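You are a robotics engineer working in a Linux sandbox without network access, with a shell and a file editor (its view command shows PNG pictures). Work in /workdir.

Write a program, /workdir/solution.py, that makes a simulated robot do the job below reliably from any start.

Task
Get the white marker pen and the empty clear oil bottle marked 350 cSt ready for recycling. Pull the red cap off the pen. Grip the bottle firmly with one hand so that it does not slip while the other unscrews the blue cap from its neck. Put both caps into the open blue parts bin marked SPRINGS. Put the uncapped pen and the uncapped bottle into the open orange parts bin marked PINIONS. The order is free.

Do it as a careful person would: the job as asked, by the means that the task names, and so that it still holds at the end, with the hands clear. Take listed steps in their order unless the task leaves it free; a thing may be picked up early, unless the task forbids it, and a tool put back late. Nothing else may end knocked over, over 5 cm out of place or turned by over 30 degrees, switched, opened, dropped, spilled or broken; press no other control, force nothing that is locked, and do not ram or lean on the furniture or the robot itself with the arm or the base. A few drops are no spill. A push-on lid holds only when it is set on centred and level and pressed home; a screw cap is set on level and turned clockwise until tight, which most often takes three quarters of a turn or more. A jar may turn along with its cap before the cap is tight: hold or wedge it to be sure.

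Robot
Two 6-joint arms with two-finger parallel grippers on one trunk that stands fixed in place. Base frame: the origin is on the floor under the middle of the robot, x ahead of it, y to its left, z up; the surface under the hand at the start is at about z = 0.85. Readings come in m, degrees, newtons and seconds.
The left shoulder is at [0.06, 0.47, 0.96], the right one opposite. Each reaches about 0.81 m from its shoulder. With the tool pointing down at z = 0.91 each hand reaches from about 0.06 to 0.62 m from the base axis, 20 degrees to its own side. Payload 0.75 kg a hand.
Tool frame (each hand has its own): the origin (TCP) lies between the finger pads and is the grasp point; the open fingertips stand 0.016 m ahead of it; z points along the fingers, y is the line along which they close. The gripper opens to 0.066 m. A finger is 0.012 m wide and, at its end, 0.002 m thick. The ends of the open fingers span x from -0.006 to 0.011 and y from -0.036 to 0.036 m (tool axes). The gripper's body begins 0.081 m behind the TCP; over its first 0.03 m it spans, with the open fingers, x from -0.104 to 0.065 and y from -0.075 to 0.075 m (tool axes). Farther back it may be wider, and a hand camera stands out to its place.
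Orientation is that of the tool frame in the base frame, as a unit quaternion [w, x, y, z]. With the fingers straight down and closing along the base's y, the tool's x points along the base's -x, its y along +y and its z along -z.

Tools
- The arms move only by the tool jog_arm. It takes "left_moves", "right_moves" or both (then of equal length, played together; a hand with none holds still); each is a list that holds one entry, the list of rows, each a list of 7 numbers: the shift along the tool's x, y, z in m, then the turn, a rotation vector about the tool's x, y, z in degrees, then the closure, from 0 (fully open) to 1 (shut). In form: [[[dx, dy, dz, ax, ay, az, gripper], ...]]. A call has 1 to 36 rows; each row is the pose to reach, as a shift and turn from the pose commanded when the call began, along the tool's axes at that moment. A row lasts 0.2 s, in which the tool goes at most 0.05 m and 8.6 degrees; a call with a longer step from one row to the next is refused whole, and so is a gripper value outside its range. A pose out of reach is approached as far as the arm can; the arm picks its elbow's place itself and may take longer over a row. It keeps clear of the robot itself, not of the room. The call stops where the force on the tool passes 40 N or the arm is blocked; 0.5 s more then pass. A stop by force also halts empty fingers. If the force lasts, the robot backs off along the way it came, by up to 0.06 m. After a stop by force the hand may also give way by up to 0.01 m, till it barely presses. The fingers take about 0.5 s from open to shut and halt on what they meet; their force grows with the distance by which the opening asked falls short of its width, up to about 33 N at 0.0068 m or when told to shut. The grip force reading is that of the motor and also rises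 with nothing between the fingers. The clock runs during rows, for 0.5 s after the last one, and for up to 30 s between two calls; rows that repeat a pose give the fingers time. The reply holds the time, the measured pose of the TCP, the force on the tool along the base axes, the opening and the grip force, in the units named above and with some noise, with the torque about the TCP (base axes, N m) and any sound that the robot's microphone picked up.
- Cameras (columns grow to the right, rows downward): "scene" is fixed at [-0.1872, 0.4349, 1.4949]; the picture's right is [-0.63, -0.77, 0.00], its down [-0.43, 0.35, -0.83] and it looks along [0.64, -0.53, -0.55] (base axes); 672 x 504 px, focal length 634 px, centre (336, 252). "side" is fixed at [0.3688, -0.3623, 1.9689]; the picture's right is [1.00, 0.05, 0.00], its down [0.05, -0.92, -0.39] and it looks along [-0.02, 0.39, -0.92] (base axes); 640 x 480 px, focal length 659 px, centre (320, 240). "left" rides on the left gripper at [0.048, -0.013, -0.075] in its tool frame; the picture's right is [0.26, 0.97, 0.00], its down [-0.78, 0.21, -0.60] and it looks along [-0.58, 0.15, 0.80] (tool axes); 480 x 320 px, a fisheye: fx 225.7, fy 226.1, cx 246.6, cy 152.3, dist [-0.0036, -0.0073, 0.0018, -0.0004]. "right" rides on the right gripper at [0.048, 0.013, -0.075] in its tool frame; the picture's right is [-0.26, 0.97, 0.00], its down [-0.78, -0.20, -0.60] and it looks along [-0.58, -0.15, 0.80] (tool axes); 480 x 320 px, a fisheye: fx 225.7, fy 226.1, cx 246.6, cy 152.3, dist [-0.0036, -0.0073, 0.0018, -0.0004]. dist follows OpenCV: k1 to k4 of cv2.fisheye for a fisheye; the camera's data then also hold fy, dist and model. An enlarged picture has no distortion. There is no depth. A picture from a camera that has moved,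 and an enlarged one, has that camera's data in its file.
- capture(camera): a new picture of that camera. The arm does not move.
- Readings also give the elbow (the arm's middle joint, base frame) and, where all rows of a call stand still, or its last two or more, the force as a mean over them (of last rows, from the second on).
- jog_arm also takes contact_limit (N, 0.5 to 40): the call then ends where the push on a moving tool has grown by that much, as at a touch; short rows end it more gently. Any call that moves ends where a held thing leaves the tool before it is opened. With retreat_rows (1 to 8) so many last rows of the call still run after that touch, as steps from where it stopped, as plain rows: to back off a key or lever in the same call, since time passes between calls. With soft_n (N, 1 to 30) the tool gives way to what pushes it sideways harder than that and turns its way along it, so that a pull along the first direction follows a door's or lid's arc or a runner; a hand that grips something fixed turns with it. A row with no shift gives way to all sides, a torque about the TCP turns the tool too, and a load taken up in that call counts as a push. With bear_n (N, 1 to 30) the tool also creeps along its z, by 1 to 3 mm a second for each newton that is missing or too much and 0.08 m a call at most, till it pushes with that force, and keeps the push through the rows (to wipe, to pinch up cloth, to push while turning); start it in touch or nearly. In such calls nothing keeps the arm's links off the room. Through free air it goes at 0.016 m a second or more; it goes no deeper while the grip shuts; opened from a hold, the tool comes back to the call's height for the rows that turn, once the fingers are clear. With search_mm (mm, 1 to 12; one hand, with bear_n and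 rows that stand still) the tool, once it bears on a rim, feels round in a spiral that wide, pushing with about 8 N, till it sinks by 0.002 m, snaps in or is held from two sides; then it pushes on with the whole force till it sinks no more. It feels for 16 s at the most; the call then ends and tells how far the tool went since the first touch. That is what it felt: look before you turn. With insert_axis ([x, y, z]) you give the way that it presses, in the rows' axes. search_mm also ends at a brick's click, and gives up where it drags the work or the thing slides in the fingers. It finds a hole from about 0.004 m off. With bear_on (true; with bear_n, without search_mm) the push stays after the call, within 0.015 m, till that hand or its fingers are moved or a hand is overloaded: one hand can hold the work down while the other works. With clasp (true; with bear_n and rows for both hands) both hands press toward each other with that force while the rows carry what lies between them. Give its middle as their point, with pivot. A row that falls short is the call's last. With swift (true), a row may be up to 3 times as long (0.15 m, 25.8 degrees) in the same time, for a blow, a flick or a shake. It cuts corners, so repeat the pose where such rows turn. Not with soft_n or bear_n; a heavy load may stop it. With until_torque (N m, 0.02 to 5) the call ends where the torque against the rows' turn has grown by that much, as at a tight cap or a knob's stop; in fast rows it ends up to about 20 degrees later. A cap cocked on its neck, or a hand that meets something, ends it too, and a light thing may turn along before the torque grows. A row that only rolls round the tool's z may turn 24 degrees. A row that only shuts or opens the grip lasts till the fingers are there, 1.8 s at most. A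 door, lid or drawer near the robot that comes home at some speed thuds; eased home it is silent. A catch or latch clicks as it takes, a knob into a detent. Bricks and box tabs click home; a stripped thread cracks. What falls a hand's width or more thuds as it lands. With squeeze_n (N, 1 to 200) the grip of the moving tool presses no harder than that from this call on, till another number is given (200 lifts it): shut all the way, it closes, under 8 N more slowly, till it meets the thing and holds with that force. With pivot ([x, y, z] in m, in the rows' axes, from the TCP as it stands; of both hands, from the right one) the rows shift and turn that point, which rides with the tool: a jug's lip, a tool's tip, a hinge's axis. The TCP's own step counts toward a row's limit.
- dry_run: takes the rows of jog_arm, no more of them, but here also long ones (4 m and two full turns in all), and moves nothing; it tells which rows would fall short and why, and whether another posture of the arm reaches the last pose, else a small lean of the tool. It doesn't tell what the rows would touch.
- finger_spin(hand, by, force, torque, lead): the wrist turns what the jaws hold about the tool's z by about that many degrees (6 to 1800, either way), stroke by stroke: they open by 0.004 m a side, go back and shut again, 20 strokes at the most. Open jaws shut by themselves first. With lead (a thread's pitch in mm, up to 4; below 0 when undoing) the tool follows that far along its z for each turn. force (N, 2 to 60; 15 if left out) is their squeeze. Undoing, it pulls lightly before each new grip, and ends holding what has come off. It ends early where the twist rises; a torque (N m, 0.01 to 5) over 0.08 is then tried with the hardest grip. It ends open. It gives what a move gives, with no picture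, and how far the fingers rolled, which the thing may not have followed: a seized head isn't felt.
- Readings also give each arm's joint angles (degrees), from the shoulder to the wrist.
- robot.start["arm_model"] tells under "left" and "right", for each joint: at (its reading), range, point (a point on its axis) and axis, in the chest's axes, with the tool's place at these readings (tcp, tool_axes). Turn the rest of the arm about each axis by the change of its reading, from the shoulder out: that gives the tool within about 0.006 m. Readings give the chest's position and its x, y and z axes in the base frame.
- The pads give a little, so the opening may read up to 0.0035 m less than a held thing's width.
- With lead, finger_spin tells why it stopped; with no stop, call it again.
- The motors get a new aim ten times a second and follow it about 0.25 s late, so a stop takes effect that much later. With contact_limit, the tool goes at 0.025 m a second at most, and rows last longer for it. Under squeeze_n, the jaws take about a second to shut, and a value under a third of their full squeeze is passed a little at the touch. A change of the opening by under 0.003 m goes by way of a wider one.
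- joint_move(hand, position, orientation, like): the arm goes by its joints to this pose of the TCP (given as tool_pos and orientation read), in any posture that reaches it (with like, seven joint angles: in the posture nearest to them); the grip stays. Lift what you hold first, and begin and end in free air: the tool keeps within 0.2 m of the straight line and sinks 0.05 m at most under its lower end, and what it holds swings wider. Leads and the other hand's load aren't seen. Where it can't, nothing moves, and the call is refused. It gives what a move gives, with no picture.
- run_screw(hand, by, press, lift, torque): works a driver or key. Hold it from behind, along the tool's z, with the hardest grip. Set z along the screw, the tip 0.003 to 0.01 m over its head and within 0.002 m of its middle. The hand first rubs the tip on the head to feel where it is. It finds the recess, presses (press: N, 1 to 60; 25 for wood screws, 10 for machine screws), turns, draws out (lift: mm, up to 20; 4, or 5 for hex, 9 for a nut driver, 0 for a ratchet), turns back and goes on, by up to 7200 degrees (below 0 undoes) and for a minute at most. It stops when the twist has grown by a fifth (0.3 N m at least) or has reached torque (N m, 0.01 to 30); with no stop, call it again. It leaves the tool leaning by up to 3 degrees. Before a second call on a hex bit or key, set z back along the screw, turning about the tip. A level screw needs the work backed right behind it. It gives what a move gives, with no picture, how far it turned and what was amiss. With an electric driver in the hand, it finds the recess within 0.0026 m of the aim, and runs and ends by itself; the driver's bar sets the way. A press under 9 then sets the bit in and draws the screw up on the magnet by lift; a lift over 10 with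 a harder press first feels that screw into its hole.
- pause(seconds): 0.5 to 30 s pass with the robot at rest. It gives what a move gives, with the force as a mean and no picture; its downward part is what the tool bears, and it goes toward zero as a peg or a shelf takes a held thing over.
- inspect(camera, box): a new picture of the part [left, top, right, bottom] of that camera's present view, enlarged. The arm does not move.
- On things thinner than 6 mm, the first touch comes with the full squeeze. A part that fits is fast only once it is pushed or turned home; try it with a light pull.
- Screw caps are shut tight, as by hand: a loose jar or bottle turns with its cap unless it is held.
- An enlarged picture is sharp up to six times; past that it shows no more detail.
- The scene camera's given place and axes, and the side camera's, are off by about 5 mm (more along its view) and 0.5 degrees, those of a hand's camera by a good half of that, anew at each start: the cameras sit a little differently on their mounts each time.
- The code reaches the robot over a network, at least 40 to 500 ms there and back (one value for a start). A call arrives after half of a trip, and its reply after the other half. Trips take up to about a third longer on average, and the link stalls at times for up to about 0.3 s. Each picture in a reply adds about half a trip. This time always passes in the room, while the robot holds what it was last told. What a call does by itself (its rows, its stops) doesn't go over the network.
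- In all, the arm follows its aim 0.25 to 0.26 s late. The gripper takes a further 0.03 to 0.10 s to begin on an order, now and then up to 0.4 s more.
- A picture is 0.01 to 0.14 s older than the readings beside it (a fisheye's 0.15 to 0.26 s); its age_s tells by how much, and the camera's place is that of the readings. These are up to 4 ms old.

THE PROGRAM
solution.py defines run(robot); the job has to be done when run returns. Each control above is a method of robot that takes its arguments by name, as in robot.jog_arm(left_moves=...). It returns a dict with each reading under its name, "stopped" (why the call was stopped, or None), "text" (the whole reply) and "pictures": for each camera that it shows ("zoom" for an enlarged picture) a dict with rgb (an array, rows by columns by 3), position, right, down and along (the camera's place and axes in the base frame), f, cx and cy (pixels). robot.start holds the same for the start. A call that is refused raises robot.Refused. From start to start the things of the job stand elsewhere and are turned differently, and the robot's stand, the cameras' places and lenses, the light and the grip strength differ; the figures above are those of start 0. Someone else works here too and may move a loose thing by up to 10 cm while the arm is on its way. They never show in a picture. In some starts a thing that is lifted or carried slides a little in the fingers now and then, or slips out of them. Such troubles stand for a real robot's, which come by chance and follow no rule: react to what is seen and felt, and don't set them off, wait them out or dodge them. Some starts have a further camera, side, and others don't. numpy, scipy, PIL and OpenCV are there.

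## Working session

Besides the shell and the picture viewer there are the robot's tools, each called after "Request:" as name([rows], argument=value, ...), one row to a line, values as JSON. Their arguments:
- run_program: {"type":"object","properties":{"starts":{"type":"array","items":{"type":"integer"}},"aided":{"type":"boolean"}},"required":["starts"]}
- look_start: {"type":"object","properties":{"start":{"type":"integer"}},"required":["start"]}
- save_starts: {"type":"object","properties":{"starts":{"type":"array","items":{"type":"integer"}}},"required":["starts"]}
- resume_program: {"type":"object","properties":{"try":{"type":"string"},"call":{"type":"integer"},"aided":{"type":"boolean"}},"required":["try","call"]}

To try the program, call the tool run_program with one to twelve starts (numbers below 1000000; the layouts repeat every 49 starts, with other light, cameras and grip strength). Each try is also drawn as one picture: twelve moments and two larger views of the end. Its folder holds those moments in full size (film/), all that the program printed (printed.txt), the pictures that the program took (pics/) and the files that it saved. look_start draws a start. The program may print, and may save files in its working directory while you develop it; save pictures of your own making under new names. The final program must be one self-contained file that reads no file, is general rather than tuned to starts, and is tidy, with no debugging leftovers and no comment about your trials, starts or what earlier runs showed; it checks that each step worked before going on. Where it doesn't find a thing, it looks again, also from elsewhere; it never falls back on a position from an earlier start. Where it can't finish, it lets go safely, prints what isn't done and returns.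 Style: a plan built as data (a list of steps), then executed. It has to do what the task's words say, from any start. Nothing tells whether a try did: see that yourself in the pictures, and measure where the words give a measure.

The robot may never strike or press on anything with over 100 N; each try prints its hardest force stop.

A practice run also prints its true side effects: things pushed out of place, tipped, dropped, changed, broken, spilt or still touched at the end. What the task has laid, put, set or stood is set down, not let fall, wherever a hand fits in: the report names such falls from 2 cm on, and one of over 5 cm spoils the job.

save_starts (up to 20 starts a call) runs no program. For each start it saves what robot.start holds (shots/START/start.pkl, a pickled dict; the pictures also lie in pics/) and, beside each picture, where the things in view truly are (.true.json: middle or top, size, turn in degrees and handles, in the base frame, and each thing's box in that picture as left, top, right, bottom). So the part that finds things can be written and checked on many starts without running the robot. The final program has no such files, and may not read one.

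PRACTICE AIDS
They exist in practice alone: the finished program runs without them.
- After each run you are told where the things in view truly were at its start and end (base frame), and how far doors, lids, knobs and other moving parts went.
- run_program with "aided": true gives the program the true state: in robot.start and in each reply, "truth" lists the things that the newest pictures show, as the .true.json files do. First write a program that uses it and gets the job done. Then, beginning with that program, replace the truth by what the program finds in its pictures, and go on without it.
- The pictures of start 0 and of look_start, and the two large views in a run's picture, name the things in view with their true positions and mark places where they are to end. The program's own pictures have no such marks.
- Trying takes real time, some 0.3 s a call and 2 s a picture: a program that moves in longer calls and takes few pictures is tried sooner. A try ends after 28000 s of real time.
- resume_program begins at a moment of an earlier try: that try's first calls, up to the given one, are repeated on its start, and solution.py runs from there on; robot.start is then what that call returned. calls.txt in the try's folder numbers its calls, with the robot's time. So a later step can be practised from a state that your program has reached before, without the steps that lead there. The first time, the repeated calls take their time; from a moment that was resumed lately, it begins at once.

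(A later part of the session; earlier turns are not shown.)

```bash
cd /workdir && ls && wc -l src/*.py dev/*.py && cat src/a_geometry.py src/b_vision.py
```

```text
__pycache__
build.py
chk.py
dev
m.py
mont.py
pics
runs
shots
solution.py
src
start0
survey.py
   320 src/a_geometry.py
   159 src/b_vision.py
   287 src/c_world.py
    91 src/d_find.py
   318 src/e_plan.py
   108 src/f_motion.py
   412 src/g_job.py
    23 dev/binshape.py
    23 dev/col.py
    31 dev/errfit.py
    38 dev/errfit2.py
    23 dev/exp.py
    23 dev/fric.py
     5 dev/full.py
    15 dev/handshape.py
   106 dev/harness.py
    51 dev/kin.py
  1695 dev/main.py
     6 dev/summ.py
    11 dev/t1.py
    24 dev/t10.py
    15 dev/t11.py
    13 dev/t12.py
    21 dev/t13.py
    14 dev/t14.py
    16 dev/t2.py
    45 dev/t3.py
    40 dev/t4.py
    26 dev/t5.py
    40 dev/t6.py
    10 dev/t7.py
    22 dev/t8.py
    18 dev/t9.py
    15 dev/tips.py
    25 dev/tools.py
    55 dev/vis.py
  4144 total
"""Uncap a marker pen and an oil bottle and sort the four parts into two bins.

The pictures feed one estimate that holds the places of the things together
with the errors of the arms' joints and of the cameras.  Grasps, two-handed
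poses, set-downs and the ways between them are chosen against that estimate.
Units are metres and radians, in the base frame unless said otherwise.
"""
import contextlib
import functools
import itertools
from collections import namedtuple

import cv2
import numpy as np
from scipy.spatial import ConvexHull
from scipy.spatial.transform import Rotation

TABLE = 0.85
HANDS = ("left", "right")
X, Y, Z = np.eye(3)
DEG = np.pi / 180


class Trouble(Exception):
    """A step did not go as planned."""


def other(hand):
    return HANDS[hand == "left"]


# ---------------------------------------------------------------- geometry

def norm(v):
    return np.linalg.norm(v, axis=-1)


def unit(v):
    return v / (norm(v)[..., None] + 1e-12)


def turn(vector):
    """Rotation matrix of a rotation vector."""
    return cv2.Rodrigues(np.asarray(vector, float))[0]


def turn_of(matrix):
    return Rotation.from_matrix(matrix).as_rotvec()


def heading(angle):
    return np.array([np.cos(angle), np.sin(angle), 0.0])


def axes(z, x=None):
    """Axes with the given z, and with x as near as can be to the given one."""
    z = unit(np.asarray(z, float))
    if x is None:
        x = np.eye(3)[np.argmin(abs(z))]
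    x = unit(x - z * (x @ z))
    return np.column_stack([x, np.cross(z, x), z])


class Pose:
    """A place and axes.  pose(points) maps points, a @ b chains two poses."""

    def __init__(self, p=(0, 0, 0), R=np.eye(3)):
        self.p, self.R = np.array(p, float), np.array(R, float)

    def __call__(self, points):
        return np.asarray(points) @ self.R.T + self.p

    def __matmul__(self, other):
        return Pose(self(other.p), self.R @ other.R)

    def inverse(self):
        return Pose(-self.p @ self.R, self.R.T)

    def local(self, points):
        return (np.asarray(points) - self.p) @ self.R

    def shifted(self, by):
        return Pose(self.p + by, self.R)

    def toward(self, other, share):
        return Pose(self.p + share * (other.p - self.p),
                    self.R @ turn(share * turn_of(self.R.T @ other.R)))

    def apart(self, other):
        """Distance and angle to another pose."""
        return norm(other.p - self.p), norm(turn_of(self.R.T @ other.R))

    def twists(self):
        """Motions (velocity at the origin, spin) along and about the own axes."""
        spin = np.vstack([np.cross(self.p, self.R.T).T, self.R])
        return np.hstack([np.vstack([self.R, np.zeros((3, 3))]), spin])


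class Solid:
    """The convex hull of some points."""

    def __init__(self, points):
        self.points = np.asarray(points, float)
        self.planes = np.unique(ConvexHull(self.points).equations.round(6), axis=0)

    def distance(self, points):
        """A lower bound of each point's distance, below 0 inside."""
        return (points @ self.planes[:, :3].T + self.planes[:, 3]).max(axis=-1)

    def hides(self, eye, points, margin):
        """Which points lie behind the solid, grown by margin, as seen from eye."""
        rate = (points - eye) @ self.planes[:, :3].T
        rate[abs(rate) < 1e-9] = 1e-9
        cut = (margin - self.planes[:, :3] @ eye - self.planes[:, 3]) / rate
        enter = np.where(rate < 0, cut, 0).max(axis=1).clip(0)
        leave = np.where(rate > 0, cut, np.inf).min(axis=1)
        return enter < np.minimum(leave, 1 - 0.002 / norm(points - eye))


def box(xs, ys, zs):
    return np.array(list(itertools.product(xs, ys, zs)), float)


def rings(*profile, count=12):
    """Points of a body of revolution about z, from (radius, z) pairs."""
    a = np.arange(count) * 2 * np.pi / count
    return np.vstack([np.column_stack([r * np.cos(a), r * np.sin(a), np.full(count, z)])
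                      for r, z in profile])


def rounded_box(half_x, half_y, radius, zs):
    a = np.linspace(0, np.pi / 2, 5)
    corner = np.column_stack([half_x - radius * (1 - np.cos(a)), half_y - radius * (1 - np.sin(a))])
    return np.array([[sx * x, sy * y, z] for x, y in corner
                     for sx in (-1, 1) for sy in (-1, 1) for z in zs])


def filled(points, spacing):
    """The points, and more along the edges of their convex hull."""
    edges = {tuple(sorted(pair)) for face in ConvexHull(points).simplices
             for pair in itertools.combinations(face, 2)}
    lines = [np.linspace(points[i], points[j], int(norm(points[i] - points[j]) / spacing) + 2)
             for i, j in edges]
    lines = np.vstack(lines)
    return lines[np.unique((lines / spacing).round(), axis=0, return_index=True)[1]]


# ------------------------------------------------------------------- robot

JOINTS = [0, 1, 3, 4, 5, 6]
OPEN = 0.066
TIP = 0.016


class Arm:
    """Kinematics of one arm: waist, shoulder, elbow and a three-joint wrist."""

    def __init__(self, model, chest):
        points = np.array(model["point"]) + chest
        self.shoulder = points[1]
        self.upper, self.fore = norm(points[3] - points[1]), norm(points[5] - points[3])
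        self.hand = norm(np.array(model["tcp"]) + chest - points[5])
        self.sign = np.sign(model["axis"][0][2])
        self.low, self.high = np.array(model["range"])[JOINTS].T * DEG
        between = np.arccos(unit(points[3] - points[1]) @ unit(points[5] - points[3]))
        self.bend = model["at"][3] * DEG - between

    def chain(self, q):
        """The tool's pose, and a point on and the axis of each joint."""
        waist = turn(Z * self.sign * q[0])
        elbow = self.shoulder + waist @ turn(Y * (q[1] + self.bend))[:, 2] * self.upper
        fore = waist @ turn(Y * (q[1] + q[2])) @ turn(Z * self.sign * q[3])
        wrist = elbow + fore[:, 2] * self.fore
        R = fore @ turn(Y * q[4]) @ turn(Z * self.sign * q[5])
        points = np.array([self.shoulder, self.shoulder, elbow, wrist, wrist, wrist])
        spins = np.array([self.sign * Z, waist[:, 1], waist[:, 1],
                          self.sign * fore[:, 2], fore[:, 1], self.sign * R[:, 2]])
        return Pose(wrist + R[:, 2] * self.hand, R), points, spins

    def pose(self, q):
        return self.chain(q)[0]

    def angles(self, pose):
        """Joint angles for a pose (elbow up, wrist bent forward), limits aside."""
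        d = pose.p - self.hand * pose.R[:, 2] - self.shoulder
        cosine = (d @ d - self.upper ** 2 - self.fore ** 2) / (2 * self.upper * self.fore)
        fold = np.arccos(np.clip(cosine, -1, 1))
        swing = np.arctan2(d[1], d[0])
        lean = np.arctan2(norm(d[:2]), d[2]) - np.arctan2(
            self.fore * np.sin(fold), self.upper + self.fore * np.cos(fold))
        W = (turn(Z * swing) @ turn(Y * (lean + fold))).T @ pose.R
        return np.array([self.sign * swing, lean - self.bend, fold + self.bend,
                         self.sign * np.arctan2(W[1, 2], W[0, 2]),
                         np.arccos(np.clip(W[2, 2], -1, 1)),
                         self.sign * np.arctan2(W[2, 1], -W[2, 0])])

    def slack(self, q):
        """How far the posture is from joint limits, full stretch and a straight wrist."""
        return min((q - self.low).min() - 7 * DEG, (self.high - q).min() - 7 * DEG,
                   q[2] - self.bend - 22 * DEG, 150 * DEG - q[2], q[4] - 18 * DEG,
                   150 * DEG - abs(q[3]))


def finger_section(side, behind, inner, outer, xs):
    return box(xs, [side * inner, side * outer], [TIP - behind])


def finger_solids(side):
    """The wedge and the base of a finger, with the jaws shut."""
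    end = finger_section(side, 0.0, 0.0, 0.0018, (-0.0012, 0.0085))
    waist = finger_section(side, 0.043, 0.0039, 0.0193, (-0.0163, 0.0175))
    knuckle = finger_section(side, 0.066, 0.005, 0.027, (-0.027, 0.026))
    root = finger_section(side, 0.088, 0.0065, 0.027, (-0.02, 0.02))
    return Solid(np.vstack([end, waist])), Solid(np.vstack([waist, knuckle, root]))


FINGERS = {side: finger_solids(side) for side in (-1, 1)}
HOUSING = [(-0.103, -0.093), (-0.115, -0.117), (-0.072, -0.138), (-0.06, -0.112)]
PALM = [Solid(points) for points in (
    box((-0.02, 0.02), (-0.076, 0.076), (-0.072, -0.098)),
    np.vstack([box((-0.034, 0.034), (-0.03, 0.03), (-0.093, -0.099)),
               box((-0.02, 0.02), (-0.076, 0.076), (-0.093, -0.099))]),
    np.array([[x, y, z] for x, z in HOUSING for y in (-0.025, 0.025)]),
    box((-0.07, -0.03), (-0.018, 0.018), (-0.11, -0.135)),
    box((-0.038, 0.02), (-0.02, 0.02), (-0.084, -0.134)),
    rings((0.03, -0.126), (0.042, -0.135), (0.042, -0.16), (0.036, -0.225), count=8))]
LENS = {hand: Solid(np.array([[x, side * y, z] for y in (0.002, 0.026) for x, z in (
    (0.02, -0.083), (0.02, -0.09), (0.054, -0.091), (0.066, -0.081), (0.057, -0.068))]))
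    for hand, side in zip(HANDS, (-1, 1))}
LINK = Solid(rings((0.034, -0.02), (0.034, 0.33), count=8))


def hand_solids(hand, pose, opening):
    """(solid, pose) pairs of a hand: the two wedges first, the hand's camera last."""
    jaws = {side: pose @ Pose(Y * side * opening / 2) for side in FINGERS}
    return ([(FINGERS[side][k], jaws[side]) for k in (0, 1) for side in FINGERS]
            + [(solid, pose) for solid in PALM + [LENS[hand]]])


def link_solids(arm, q):
    shoulder, _, elbow, wrist = arm.chain(q)[1][:4]
    return [(LINK, Pose(a, axes(b - a))) for a, b in ((shoulder, elbow), (elbow, wrist))]


# ------------------------------------------------------------------ things

# A coloured piece of a thing.  A band is a label's stripe, seen on its near side only.
Patch = namedtuple("Patch", "colour points band", defaults=[False])

BINS = ("blue bin", "orange bin")
BIN_HALF = np.array([0.0475, 0.075, 0.025])
BIN_WALL = 0.0045
BIN_FLOOR = 0.003
PEN_RADIUS = 0.0085
BOTTLE_RADIUS = 0.0183

BIN_SHELL = rounded_box(*BIN_HALF[:2], 0.0045, (-BIN_HALF[2], BIN_HALF[2]))
BIN_LABELS = Solid(box((-0.038, 0.038), (-0.08, 0.08), (-0.03, 0.0)))
BIN_WALLS = [box((s * BIN_HALF[0], s * (BIN_HALF[0] - BIN_WALL)), (-BIN_HALF[1], BIN_HALF[1]),
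                 (-BIN_HALF[2], BIN_HALF[2])) for s in (-1, 1)]
BIN_WALLS += [box((-BIN_HALF[0], BIN_HALF[0]), (s * BIN_HALF[1], s * (BIN_HALF[1] - BIN_WALL)),
                  (-BIN_HALF[2], BIN_HALF[2])) for s in (-1, 1)]
BARREL = ((PEN_RADIUS, -0.059), (PEN_RADIUS, 0.031))
NIB = ((0.007, 0.031), (0.002, 0.059))
NIB_COLLAR = ((0.0055, 0.031), (0.0055, 0.049))
RED_CAP = ((PEN_RADIUS, -0.022), (PEN_RADIUS, 0.0205), (0.007, 0.022))
FLASK = ((BOTTLE_RADIUS, -0.055), (BOTTLE_RADIUS, 0.028), (0.011, 0.037))
STRIPE = ((BOTTLE_RADIUS, 0.005), (BOTTLE_RADIUS, 0.016))
NECK = ((0.012, 0.037), (0.01, 0.055))
BLUE_CAP = ((0.013, -0.008), (0.013, 0.007), (0.012, 0.008))
BLUE_CAP_AND_RING = ((0.012, 0.0395), (0.013, 0.042), (0.013, 0.057), (0.012, 0.058))


class Thing:
    """A thing of the job.  Its pose is in the frame of the hand that holds it, if any.

    The z axis of a round thing runs along it, toward its cap or closed end.
    pale is the profile of its white part.  capped_patches show while the cap is on.
    A lost thing keeps its last pose till it is found again.
    """

    def __init__(self, name, shapes, patches, pale=None, cap=None, seat=0.0, capped_patches=()):
        self.name, self.pale, self.cap, self.seat = name, pale, cap, seat
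        self.own_solids = [Solid(shape) for shape in shapes]
        self.own_patches, self.capped_patches = patches, capped_patches
        self.pose, self.holder, self.lost = None, None, True

    def solids(self):
        seated = [(s, Pose(Z * self.seat)) for s in self.cap.own_solids] if self.cap else []
        return [(s, Pose()) for s in self.own_solids] + seated

    def points(self):
        return np.vstack([place(solid.points) for solid, place in self.solids()])

    def patches(self):
        return self.capped_patches if self.cap else self.own_patches

    def rests(self):
        """Axes in which the thing can rest on the bench."""
        if self.name in BINS:
            return [turn(Z * yaw * DEG) for yaw in range(0, 180, 12)]
        laid = [axes(heading(yaw * DEG), Z) for yaw in range(0, 360, 20)]
        return laid if self.name == "pen" else laid + [np.eye(3)]


def make_things():
    def patch(colour, profile, along=0.0, band=False):
        return Patch(colour, rings(*profile, count=32) + Z * along, band)

    red = Thing("red cap", [rings(*RED_CAP)], [patch("red", RED_CAP)])
    blue = Thing("blue cap", [rings(*BLUE_CAP)], [patch("blue", BLUE_CAP)])
    stripe = patch("blue", STRIPE, band=True)
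    return {thing.name: thing for thing in (
        Thing("blue bin", BIN_WALLS, [Patch("blue", BIN_SHELL)]),
        Thing("orange bin", BIN_WALLS, [Patch("orange", BIN_SHELL)]),
        Thing("pen", [rings(*BARREL), rings(*NIB)], [patch("red", NIB_COLLAR)], BARREL,
              red, 0.053, [patch("red", RED_CAP, 0.053)]),
        Thing("bottle", [rings(*FLASK), rings(*NECK)], [stripe], None,
              blue, 0.05, [patch("blue", BLUE_CAP_AND_RING), stripe]),
        red, blue)}

# ---------------------------------------------------------------- pictures

HUES = {"red": (-18, 8.5), "orange": (8.5, 30), "blue": (192, 232)}


def sample(image, pixels):
    flat = pixels.reshape(len(pixels), -1, 2).astype(np.float32)
    values = cv2.remap(image, flat, None, cv2.INTER_LINEAR, borderMode=cv2.BORDER_REPLICATE)
    return values.reshape(pixels.shape[:-1] + image.shape[2:])


def balanced(rgb):
    """A picture without its colour cast, judged by the nearly grey pixels."""
    rgb = np.asarray(rgb, np.float32)
    pixels = rgb[::3, ::3].reshape(-1, 3)
    top = pixels.max(axis=1)
    grey = pixels[(top > 70) & (top < 250) & (np.ptp(pixels, axis=1) < 0.22 * top)]
    return rgb / np.median(grey / grey.mean(axis=1, keepdims=True), axis=0) if len(grey) > 200 else rgb


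def picture_pose(picture):
    R = np.column_stack([picture["right"], picture["down"], picture["along"]])
    return Pose(picture["position"], Rotation.from_matrix(R).as_matrix())


class View:
    """One picture with its lens and colour maps; eye is the camera's estimated pose."""

    def __init__(self, camera, picture):
        self.camera = camera
        self.given = self.eye = picture_pose(picture)
        self.f = np.array([picture["f"], picture.get("fy", picture["f"])])
        self.centre = np.array([picture["cx"], picture["cy"]]) - 0.5
        self.dist = picture["dist"] if picture.get("model") == "fisheye" else None
        self.rgb = balanced(picture["rgb"])
        self.size = np.array(self.rgb.shape[1::-1])
        r, g, b = self.rgb.transpose(2, 0, 1)
        self.grey = (r + g + b) / 3
        self.chroma = np.dstack([r - g, b - (r + g) / 2])
        hue = (cv2.cvtColor(self.rgb / 255, cv2.COLOR_RGB2HSV)[..., 0] + 60) % 360 - 60
        vivid = np.ptp(self.rgb, axis=2) / (self.rgb.max(axis=2) + 40)
        self.masks = {colour: ((hue > low) & (hue <= high)
                               & (vivid > (0.135 if colour == "blue" else 0.22))).astype(np.float32)
                      for colour, (low, high) in HUES.items()}

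    def bent(self, angle):
        return 1 + sum(k * angle ** (2 * i + 2) for i, k in enumerate(self.dist))

    def project(self, points):
        d = self.eye.local(points)
        if self.dist is None:
            return self.centre + self.f * d[..., :2] / d[..., 2:].clip(1e-3)
        angle = np.arctan2(norm(d[..., :2]), d[..., 2])
        return self.centre + self.f * unit(d[..., :2]) * (angle * self.bent(angle))[..., None]

    def ray(self, pixel):
        m = (np.asarray(pixel) - self.centre) / self.f
        if self.dist is None:
            return self.eye.R @ unit(np.append(m, 1))
        angle = norm(m) / self.bent(norm(m) / self.bent(norm(m)))
        return self.eye.R @ np.append(unit(m) * np.sin(angle), np.cos(angle))

    def at_height(self, pixel, height):
        ray = self.ray(pixel)
        return self.eye.p + ray * (height - self.eye.p[2]) / min(ray[2], -1e-3)

    def scale(self, point):
        """Pixels per metre at a point."""
        return self.f[0] / norm(point - self.eye.p)

    def shows(self, points):
        pixels = self.project(points)
        return (((pixels > 2) & (pixels < self.size - 3)).all(axis=-1)
                & (unit(self.eye.local(points))[..., 2] > 0.5))

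    def gradient(self, points, normals):
        """Pixels along each normal per metre that its point moves."""
        base = self.project(points)
        return np.column_stack([((self.project(points + 1e-4 * e) - base) * normals).sum(axis=1)
                                for e in (X, Y, Z)]) / 1e-4

    def outline(self, points, band=False):
        """Points along the border of a patch, and the border's outward normals in the picture."""
        if band:
            starts, ends = self.band_border(points)
        else:
            d = (points - self.eye.p) @ axes(points.mean(axis=0) - self.eye.p)
            flat = (1000 * d[:, :2] / d[:, 2:].clip(1e-3)).astype(np.float32)
            starts = points[cv2.convexHull(flat, returnPoints=False).ravel()]
            ends = np.roll(starts, -1, axis=0)
        lengths = norm(self.project(ends) - self.project(starts)) + 1e-6
        total = np.cumsum(lengths)
        count = int(np.clip(total[-1] / 2, 24, 120))
        along = (np.arange(count) + 0.5) * total[-1] / count
        k = np.searchsorted(total, along)
        border = ends[k] + (starts[k] - ends[k]) * ((total[k] - along) / lengths[k])[:, None]
        pixels = self.project(border)
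        tangents = unit(self.project(border + 1e-3 * (ends[k] - starts[k])) - pixels)
        normals = tangents[:, ::-1] * [1, -1]
        return border, normals * np.sign(((pixels - pixels.mean(axis=0)) * normals).sum())

    def band_border(self, points):
        lower, upper = np.split(points, 2)
        facing = (unit(lower - lower.mean(axis=0)) * unit(self.eye.p - lower)).sum(axis=1)
        width = max(2, int((facing > 0.12).sum()) // 2)
        near = (np.argmax(facing) + np.arange(-width, width + 1)) % len(lower)
        loop = np.vstack([lower[near], upper[near[::-1]]])
        return loop, np.roll(loop, -1, axis=0)

    def edges(self, colour, pixels, normals, reach):
        """Where along each normal the colour ends, and whether it does so within reach."""
        steps = np.arange(-reach - 2.5, reach + 2.6, 0.5)
        track = pixels[:, None] + normals[:, None] * steps[:, None]
        if colour == "finger":
            tone = sample(self.grey, track)[..., None]
            inner, outer = tone[:, :-10, 0], tone[:, 10:, 0]
            fall = np.where((inner < 130) & (outer > 1.5 * inner + 35), (outer - inner) / 80, 0)
        else:
            tone, mask = sample(self.chroma, track), sample(self.masks[colour], track)
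            fall = (mask[:, 1:-9] + mask[:, 3:-7] - mask[:, 7:-3] - mask[:, 9:-1]) / 2
        middle = steps[5:-5]
        best = np.argmax(fall * (1 - 0.2 * (middle / reach) ** 2), axis=1)
        rows = np.arange(len(pixels))[:, None]
        slope = norm(tone[:, 2:] - tone[:, :-2])[rows, best[:, None] + np.arange(9)]
        slope = (slope - 0.4 * slope.max(axis=1, keepdims=True)).clip(0)
        offset = middle[best] + slope @ np.arange(-2, 2.1, 0.5) / (slope.sum(axis=1) + 1e-9)
        return offset, fall[rows[:, 0], best] > 0.55

    def match(self, colour, pixels, normals, radius):
        """The shift within radius at which a border best encloses the colour.

        With it come its score and the share of the border that has the colour inside.
        """
        girth = max(1.2, 0.012 * norm(np.diff(pixels, axis=0)).sum())
        stride = max(1.0, radius / 12)
        grid = np.arange(-int(radius / stride), int(radius / stride) + 1) * stride
        shifts = np.array([s for s in itertools.product(grid, grid) if np.hypot(*s) <= radius])
        girth = max(girth, 0.7 * stride)
        inside = sample(self.masks[colour], shifts[:, None] + pixels - girth * normals)
        outside = sample(self.masks[colour], shifts[:, None] + pixels + 1.3 * girth * normals)
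        score = inside.mean(axis=1) - 0.7 * outside.mean(axis=1)
        best = np.argmax(score - 0.05 * norm(shifts) / max(radius, 1))
        return shifts[best], score[best], inside[best].mean()

    def ridge(self, middles, along, radius):
        """How plainly a white rod with these points on its axis stands out."""
        across = unit(np.cross(along, middles - self.eye.p))
        offsets = radius * np.linspace(-1.6, 1.6, 13)
        tones = np.median(sample(self.rgb, self.project(middles[:, None] + across[:, None] * offsets[:, None])), axis=0)
        grey, core = tones.mean(axis=1), tones[4:9]
        white = core.mean(axis=1).max() > 0.85 * grey.max() and np.ptp(core.mean(axis=0)) < 0.25 * core.mean()
        return abs(np.diff(grey)).sum() / grey.max() if white else 0.0

    def blobs(self, colour):
        """Centre and area of each region of a colour."""
        _, _, stats, centres = cv2.connectedComponentsWithStats(self.masks[colour].astype(np.uint8))
        return [(c, s[4]) for c, s in zip(centres[1:], stats[1:]) if s[4] >= 8]
```

```bash
cd /workdir && cat src/c_world.py src/d_find.py
```

```text
# ---------------------------------------------------------------- estimate

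Match = namedtuple("Match", "shift score filled share")

JOINT_ERROR = np.array([1.2, 0.5, 0.5, 1.8, 3.0, 2.2]) * DEG
JOINT_DRIFT = np.array([0.2, 0.2, 0.2, 0.4, 0.4, 0.4]) * DEG


def spread(shift, angle):
    """Variances of a pose from its deviations in metres and degrees."""
    return np.diag(np.concatenate([np.ones(3) * shift, np.ones(3) * angle * DEG]) ** 2)


class World:
    """A Kalman filter over joint errors, camera mounts and the poses of the things."""

    def __init__(self, start):
        chest = np.array(start["chest position"])
        self.arms = {h: Arm(start["arm_model"][h], chest) for h in HANDS}
        self.things = make_things()
        self.cameras = [c for c in start["pictures"] if c not in HANDS]
        self.mounts = {}
        for h in HANDS:
            model = start["arm_model"][h]
            tool = Pose(np.array(model["tcp"]) + chest, axes(*np.array(model["tool_axes"])[[2, 0]]))
            self.mounts[h] = tool.inverse() @ picture_pose(start["pictures"][h])
        priors = {h + " joints": np.diag(JOINT_ERROR ** 2) for h in HANDS}
        priors.update({h: spread(0.0025, 0.3) for h in HANDS})
        priors.update({c: spread(np.array([0.005, 0.005, 0.012]), 0.5) for c in self.cameras})
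        self.priors, self.errors = dict(priors), {name: np.zeros(6) for name in priors}
        priors.update({name: spread(0.1, 10) for name in self.things})
        self.slots = {name: slice(6 * k, 6 * k + 6) for k, name in enumerate(priors)}
        self.P = np.zeros((6 * len(priors), 6 * len(priors)))
        for name, prior in priors.items():
            self.P[self.slots[name], self.slots[name]] = prior
        self.q, self.opening = {}, {}
        self.front, self.back = np.inf, -np.inf
        self.read(start)

    def read(self, reply):
        for h in HANDS:
            if h + "_tool_pos" in reply:
                w, x, y, z = reply[h + "_orientation"]
                self.set_tool(h, Pose(reply[h + "_tool_pos"], Rotation.from_quat([x, y, z, w]).as_matrix()))
                self.opening[h] = reply[h + "_gripper_width"]

    def set_tool(self, hand, pose):
        q = self.arms[hand].angles(pose)
        moved = min(1.0, abs(q - self.q.get(hand, q)).max() / (30 * DEG))
        self.loosen(hand + " joints", np.diag(JOINT_DRIFT ** 2) * moved)
        self.q[hand] = q

    def loosen(self, name, variance):
        self.P[self.slots[name], self.slots[name]] += variance

    def doubt(self, share):
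        """Trust what is known of the joints and cameras less, by a share of the first doubt."""
        for name, prior in self.priors.items():
            self.loosen(name, share * prior)

    def joints(self, hand):
        return self.q[hand] + self.errors[hand + " joints"]

    def tool(self, hand):
        return self.arms[hand].pose(self.joints(hand))

    def where(self, thing):
        return self.tool(thing.holder) @ thing.pose if thing.holder else thing.pose

    def known(self):
        return [thing for thing in self.things.values() if thing.pose is not None]

    def separate(self):
        """The things, but for caps that are still on."""
        return [t for t in self.things.values() if all(t is not u.cap for u in self.things.values())]

    def held(self, hand):
        return next((thing for thing in self.known() if thing.holder == hand), None)

    def bin_at(self, point):
        """The bin that a point lies in or over."""
        return next((b for b in self.known() if b.name in BINS
                     and (abs(b.pose.local(point)[:2]) < BIN_HALF[:2]).all()), None)

    def floor(self, point):
        return TABLE + (BIN_FLOOR if self.bin_at(point) else 0.0)

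    def survey_bench(self):
        """The bench is known to be bare as far forward and back as the things stand on it."""
        for thing in self.known():
            xs = thing.pose(thing.points())[:, 0]
            self.front, self.back = min(self.front, xs.min()), max(self.back, xs.max() + 0.025)

    def put(self, thing, pose, variance, holder=None):
        """Start a thing's estimate anew; pose and variance are in the holder's axes."""
        slot = self.slots[thing.name]
        self.P[slot, :] = self.P[:, slot] = 0
        self.P[slot, slot] = variance
        thing.pose, thing.holder = pose, holder

    def let_go(self, thing, pose):
        """Note that a thing has come to rest below a pose."""
        drop = pose(thing.points())[:, 2].min() - self.floor(pose.p)
        self.put(thing, pose.shifted(-Z * drop), spread(np.array([0.006, 0.006, 0.003]), 5))

    def save(self):
        return ({name: e.copy() for name, e in self.errors.items()}, self.P.copy(),
                [(thing, thing.pose, thing.holder) for thing in self.things.values()])

    def restore(self, saved, step=None):
        """Go back to a saved state, changed by step."""
        errors, P, things = saved
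        step = np.zeros(len(P)) if step is None else step
        self.errors = {name: e + step[self.slots[name]] for name, e in errors.items()}
        self.P = P.copy()
        for thing, pose, holder in things:
            d = step[self.slots[thing.name]]
            thing.pose = pose and Pose(pose.p + d[:3], turn(d[3:]) @ pose.R)
            thing.holder = holder

    def view(self, camera, picture):
        view = View(camera, picture)
        if camera in HANDS:
            self.set_tool(camera, view.given @ self.mounts[camera].inverse())
        self.aim(view)
        return view

    def aim(self, view):
        camera, error = view.camera, self.errors[view.camera]
        base = self.tool(camera) @ self.mounts[camera] if camera in HANDS else view.given
        view.eye = base @ Pose(error[:3], turn(error[3:]))

    def sway(self, hand=None, name=None, pose=None):
        """How each unknown moves something that a hand carries, or that has a slot of its own."""
        twists = np.zeros((6, len(self.P)))
        if hand:
            _, points, spins = self.arms[hand].chain(self.joints(hand))
            twists[:, self.slots[hand + " joints"]] = np.hstack([np.cross(points, spins), spins]).T
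        if name:
            twists[:, self.slots[name]] = pose.twists()
        return twists

    def jacobian(self, view, hand, thing, points, normals):
        """Pixels along the normals per unit of each unknown, for points of a hand or a thing."""
        R = self.tool(hand).R if hand else np.eye(3)
        twists = self.sway(hand, thing.name, Pose(self.where(thing).p, R)) if thing else self.sway(hand)
        twists -= self.sway(view.camera if view.camera in HANDS else None, view.camera, view.eye)
        g = view.gradient(points, normals)
        return np.hstack([g, np.cross(points, g)]) @ twists

    def deviation(self, H):
        return np.sqrt(np.linalg.eigvalsh(H @ self.P @ H.T)[-1])

    def screens(self, view, but=None):
        """(solid, pose, margin) of all that may hide something from a camera."""
        found = []
        for h in HANDS:
            solids = hand_solids(h, self.tool(h), self.opening[h])
            if h == view.camera:
                found += [(s, pose, 0.001) for s, pose in solids[:-1]]
            else:
                tip = self.tool(h).p
                H = self.jacobian(view, h, None, np.array([tip, tip]), np.eye(2))
                doubt = min(0.03, 2 * self.deviation(H) / view.scale(tip)) if view.shows(tip) else 0.02
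                found += [(s, pose, 0.002 + doubt) for s, pose in solids]
                found += [(s, pose, 0.015 + doubt) for s, pose in link_solids(self.arms[h], self.joints(h))]
        for thing in self.known():
            pose = self.where(thing)
            if thing is not but and not thing.lost:
                found += [(s, pose @ place, 0.001) for s, place in thing.solids()]
            elif thing is but and thing.seat:
                found.append((thing.own_solids[0], pose, 0.0))
        return found

    @staticmethod
    def in_sight(view, points, screens):
        seen = view.shows(points)
        for solid, pose, margin in screens:
            seen &= ~solid.hides(pose.local(view.eye.p), pose.local(points), margin)
        return seen

    def borders(self, view, thing, pose, screens):
        """Colour, border points, normals and share in sight of each patch of a thing."""
        for patch in thing.patches():
            points = pose(patch.points)
            end_on = abs(unit(points.mean(axis=0) - view.eye.p) @ pose.R[:, 2]) > 0.82
            if not view.shows(points).any() or patch.band and end_on:
                continue
            points, normals = view.outline(points, patch.band)
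            seen = self.in_sight(view, points, screens)
            share = seen.mean()
            if thing.name in BINS:
                seen &= BIN_LABELS.distance(pose.local(points)) > 0
            if seen.mean() > 0.25:
                yield patch.colour, points[seen], normals[seen], share

    def finger_borders(self, view):
        hand = view.camera
        tool = self.tool(hand)
        for solid, pose in hand_solids(hand, tool, self.opening[hand])[:2]:
            points, normals = view.outline(pose(solid.points))
            near_tip = tool.local(points)[:, 2] > TIP - 0.035
            yield "finger", points[near_tip], normals[near_tip], 1.0

    def search(self, view, thing, screens):
        """Match a thing's image near where it is expected."""
        pose = self.where(thing)
        borders = list(self.borders(view, thing, pose, screens))
        if not borders:
            return Match(None, 0.0, 0.0, 0.0)
        colour = borders[0][0]
        points, normals = (np.vstack([b[k] for b in borders if b[0] == colour]) for k in (1, 2))
        H = self.jacobian(view, thing.holder, thing, np.tile(points.mean(axis=0), (2, 1)), np.eye(2))
        radius = 3 + 3.3 * self.deviation(H)
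        return Match(*view.match(colour, view.project(points), normals, min(radius, 120)),
                     max(b[3] for b in borders))

    def observe(self, view, things=None):
        """Fit the estimate to a picture.  Gives the things seen, and those plainly not there."""
        self.aim(view)
        starts, missing = {}, set()
        for thing in things or [t for t in self.known() if not t.lost]:
            match = self.search(view, thing, self.screens(view, thing))
            if match.score > 0.38:
                starts[thing] = match.shift
            elif match.share > 0.6 and match.filled < 0.75:
                missing.add(thing)
        saved = self.save()
        while True:
            support, surprise = self.fit(view, starts, saved, fingers=not things)
            worst = min(support, key=support.get, default=None)
            if worst and support[worst] > 0.5 and max(surprise.values()) > 30:
                worst = max(surprise, key=surprise.get)
            elif not worst or support[worst] > 0.5:
                return set(starts), missing
            del starts[worst]
            missing.add(worst)

    def fit(self, view, starts, saved, fingers):
        """Iterated update from the edges of the things in starts.

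        Gives for each the share of its border that lies on an edge, and how
        much its own measurements strained the estimate.
        """
        self.restore(saved)
        self.aim(view)
        prior, step = np.linalg.inv(saved[1]), np.zeros(len(self.P))
        fingers &= view.camera in HANDS and not self.held(view.camera) and self.opening[view.camera] > 0.02
        support, blocks = {}, {}
        for k, reach in enumerate((6, 5, 4, 3, 2, 2)):
            for thing in list(starts) + [None] * fingers:
                borders = (self.borders(view, thing, self.where(thing), self.screens(view, thing))
                           if thing else self.finger_borders(view))
                A, b, hits = np.zeros_like(prior), np.zeros(len(step)), []
                for colour, points, normals, share in borders:
                    shift = starts[thing] if thing and k == 0 else np.zeros(2)
                    scale = view.scale(points.mean(axis=0))
                    span = reach * max(1.0, scale / 1500)
                    offset, found = view.edges(colour, view.project(points) + shift, normals, span)
                    noise = 0.4 + 0.0002 * scale
                    hits.append(found & (abs(offset) < 3 * noise))
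                    weight = found / (1 + (offset / max(1.5 * noise, 0.4 * span)) ** 2)
                    weight *= min(1.0, 14 * share / len(points)) / noise ** 2
                    H = self.jacobian(view, thing.holder if thing else view.camera, thing, points, normals)
                    target = offset + normals @ shift + H @ step
                    # All edges of a patch may lie a little inward or outward together.
                    W = np.diag(weight) - np.outer(weight, weight) / (weight.sum() + 1 / (0.6 * noise) ** 2)
                    A += H.T @ W @ H
                    b += H.T @ W @ target
                blocks[thing] = A, b
                if thing:
                    support[thing] = np.concatenate(hits).mean() if hits else 0.0
            information = prior + sum(A for A, _ in blocks.values())
            pull = sum((b for _, b in blocks.values()), np.zeros(len(step)))
            step = np.linalg.solve(information, pull)
            self.restore(saved, step)
            self.aim(view)
        self.P = np.linalg.inv(information)
        self.P = (self.P + self.P.T) / 2
        surprise = {}
        for thing in starts:
            A, b = blocks[thing]
            change = step - np.linalg.solve(information - A, pull - b)
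            surprise[thing] = change @ (information - A) @ change
        return support, surprise



# ----------------------------------------------------------------- finding

BENCH_LOW, BENCH_HIGH = np.array([0.15, -0.55]), np.array([0.68, 0.6])
RESTING = spread(np.array([0.007, 0.007, 0.0007]), np.array([0.3, 0.3, 7]))
GRIPPED = spread(np.array([0.002, 0.0003, 0.002]), np.array([0.7, 3, 0.7]))


def resting_guesses(world, view, thing):
    """Resting poses that put the thing's chief patch on a region of its colour."""
    patch, points = thing.patches()[0], thing.points()
    middle, screens = patch.points.mean(axis=0), world.screens(view, thing)
    for pixel, area in view.blobs(patch.colour):
        for R in thing.rests():
            height = (R @ middle)[2] - (points @ R[2]).min()
            floor = TABLE if thing.name in BINS else world.floor(view.at_height(pixel, TABLE + height))
            pose = Pose(view.at_height(pixel, floor + height) - R @ middle, R)
            if not ((BENCH_LOW < pose.p[:2]) & (pose.p[:2] < BENCH_HIGH)).all():
                continue
            corners = view.project(pose(patch.points)).astype(np.float32)
            if 0.15 < area / (cv2.contourArea(cv2.convexHull(corners)) + 1) < 2.5:
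                world.put(thing, pose, RESTING * (6 if thing.name in BINS else 1))
                match = world.search(view, thing, screens)
                if match.score > 0.38:
                    spot = view.at_height(view.project(pose(middle)) + match.shift, floor + height)
                    yield match.score + 0.2 * match.share, pose.shifted(spot - pose(middle))


def gripped_guesses(world, view, thing):
    """Poses to which a held thing may have slid or swivelled between the fingers."""
    last = thing.pose
    for angle, slide in itertools.product(range(-60, 61, 15), (-0.02, -0.01, 0, 0.01, 0.02)):
        pose = Pose(R=turn(Y * angle * DEG)) @ last @ Pose(Z * slide)
        world.put(thing, pose, 3 * GRIPPED, thing.holder)
        match = world.search(view, thing, world.screens(view, thing))
        if match.score > 0.38:
            yield match.score + 0.2 * match.share - 0.002 * abs(angle) - 3 * abs(slide), pose


def paleness(world, view, thing):
    """From -1 to 1: how plainly a picture shows the thing's white part; 0 if it can't tell."""
    if not thing.pale:
        return 0.0
    (radius, low), (_, high) = thing.pale
    pose = world.where(thing)
    middles = pose(np.outer(np.linspace(low, high, 16)[1:-1], Z))
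    near = middles + 1.1 * radius * unit(np.cross(pose.R[:, 2], np.cross(view.eye.p - middles, pose.R[:, 2])))
    middles = middles[world.in_sight(view, near, world.screens(view, thing))]
    return min(view.ridge(middles, pose.R[:, 2], radius) / 0.3 - 1, 1) if len(middles) > 3 else 0.0


def evidence(world, views, thing):
    """Above 0 as far as the pictures show the thing where it is taken to be."""
    total, weight = 0.0, 0.6
    for view in views:
        world.aim(view)
        match = world.search(view, thing, world.screens(view, thing))
        share = match.share * min(view.scale(world.where(thing).p) / 600, 2)
        total += share * (match.score + 0.15 * paleness(world, view, thing) - 0.45)
        weight += share
    return total / weight


def find(world, views, thing):
    """Place a thing where the pictures, all of this moment, show it best.

    Tells whether they show it.  If they don't, the estimate stays as it was.
    """
    saved, last, holder = world.save(), thing.pose, thing.holder
    outcomes = [(evidence(world, views, thing) + 0.03, saved)] if last else []
    guesses, tried = [], []
    for view in views:
        world.restore(saved)
        world.aim(view)
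        if holder in (None, view.camera):
            source = gripped_guesses if holder else resting_guesses
            guesses += [(score, pose, view) for score, pose in source(world, view, thing)]
    near = (0.004, 10 * DEG) if holder else (0.025, 50 * DEG)
    for _, pose, first in sorted(guesses, key=lambda entry: -entry[0]):
        if len(tried) == 10 or any(np.less(pose.apart(earlier), near).all() for earlier in tried):
            continue
        tried.append(pose)
        world.restore(saved)
        world.put(thing, pose, 3 * GRIPPED if holder else RESTING, holder)
        if any([world.observe(view, [thing])[0] for view in sorted(views, key=lambda v: v is not first)]):
            way = norm(thing.pose.p - last.p) if last else 0.0
            outcomes.append((evidence(world, views, thing) - max(0, way - 0.15) / 2, world.save()))
    score, state = max(outcomes, key=lambda entry: entry[0], default=(0, saved))
    world.restore(state if score > 0.07 else saved)
    return score > 0.07
```

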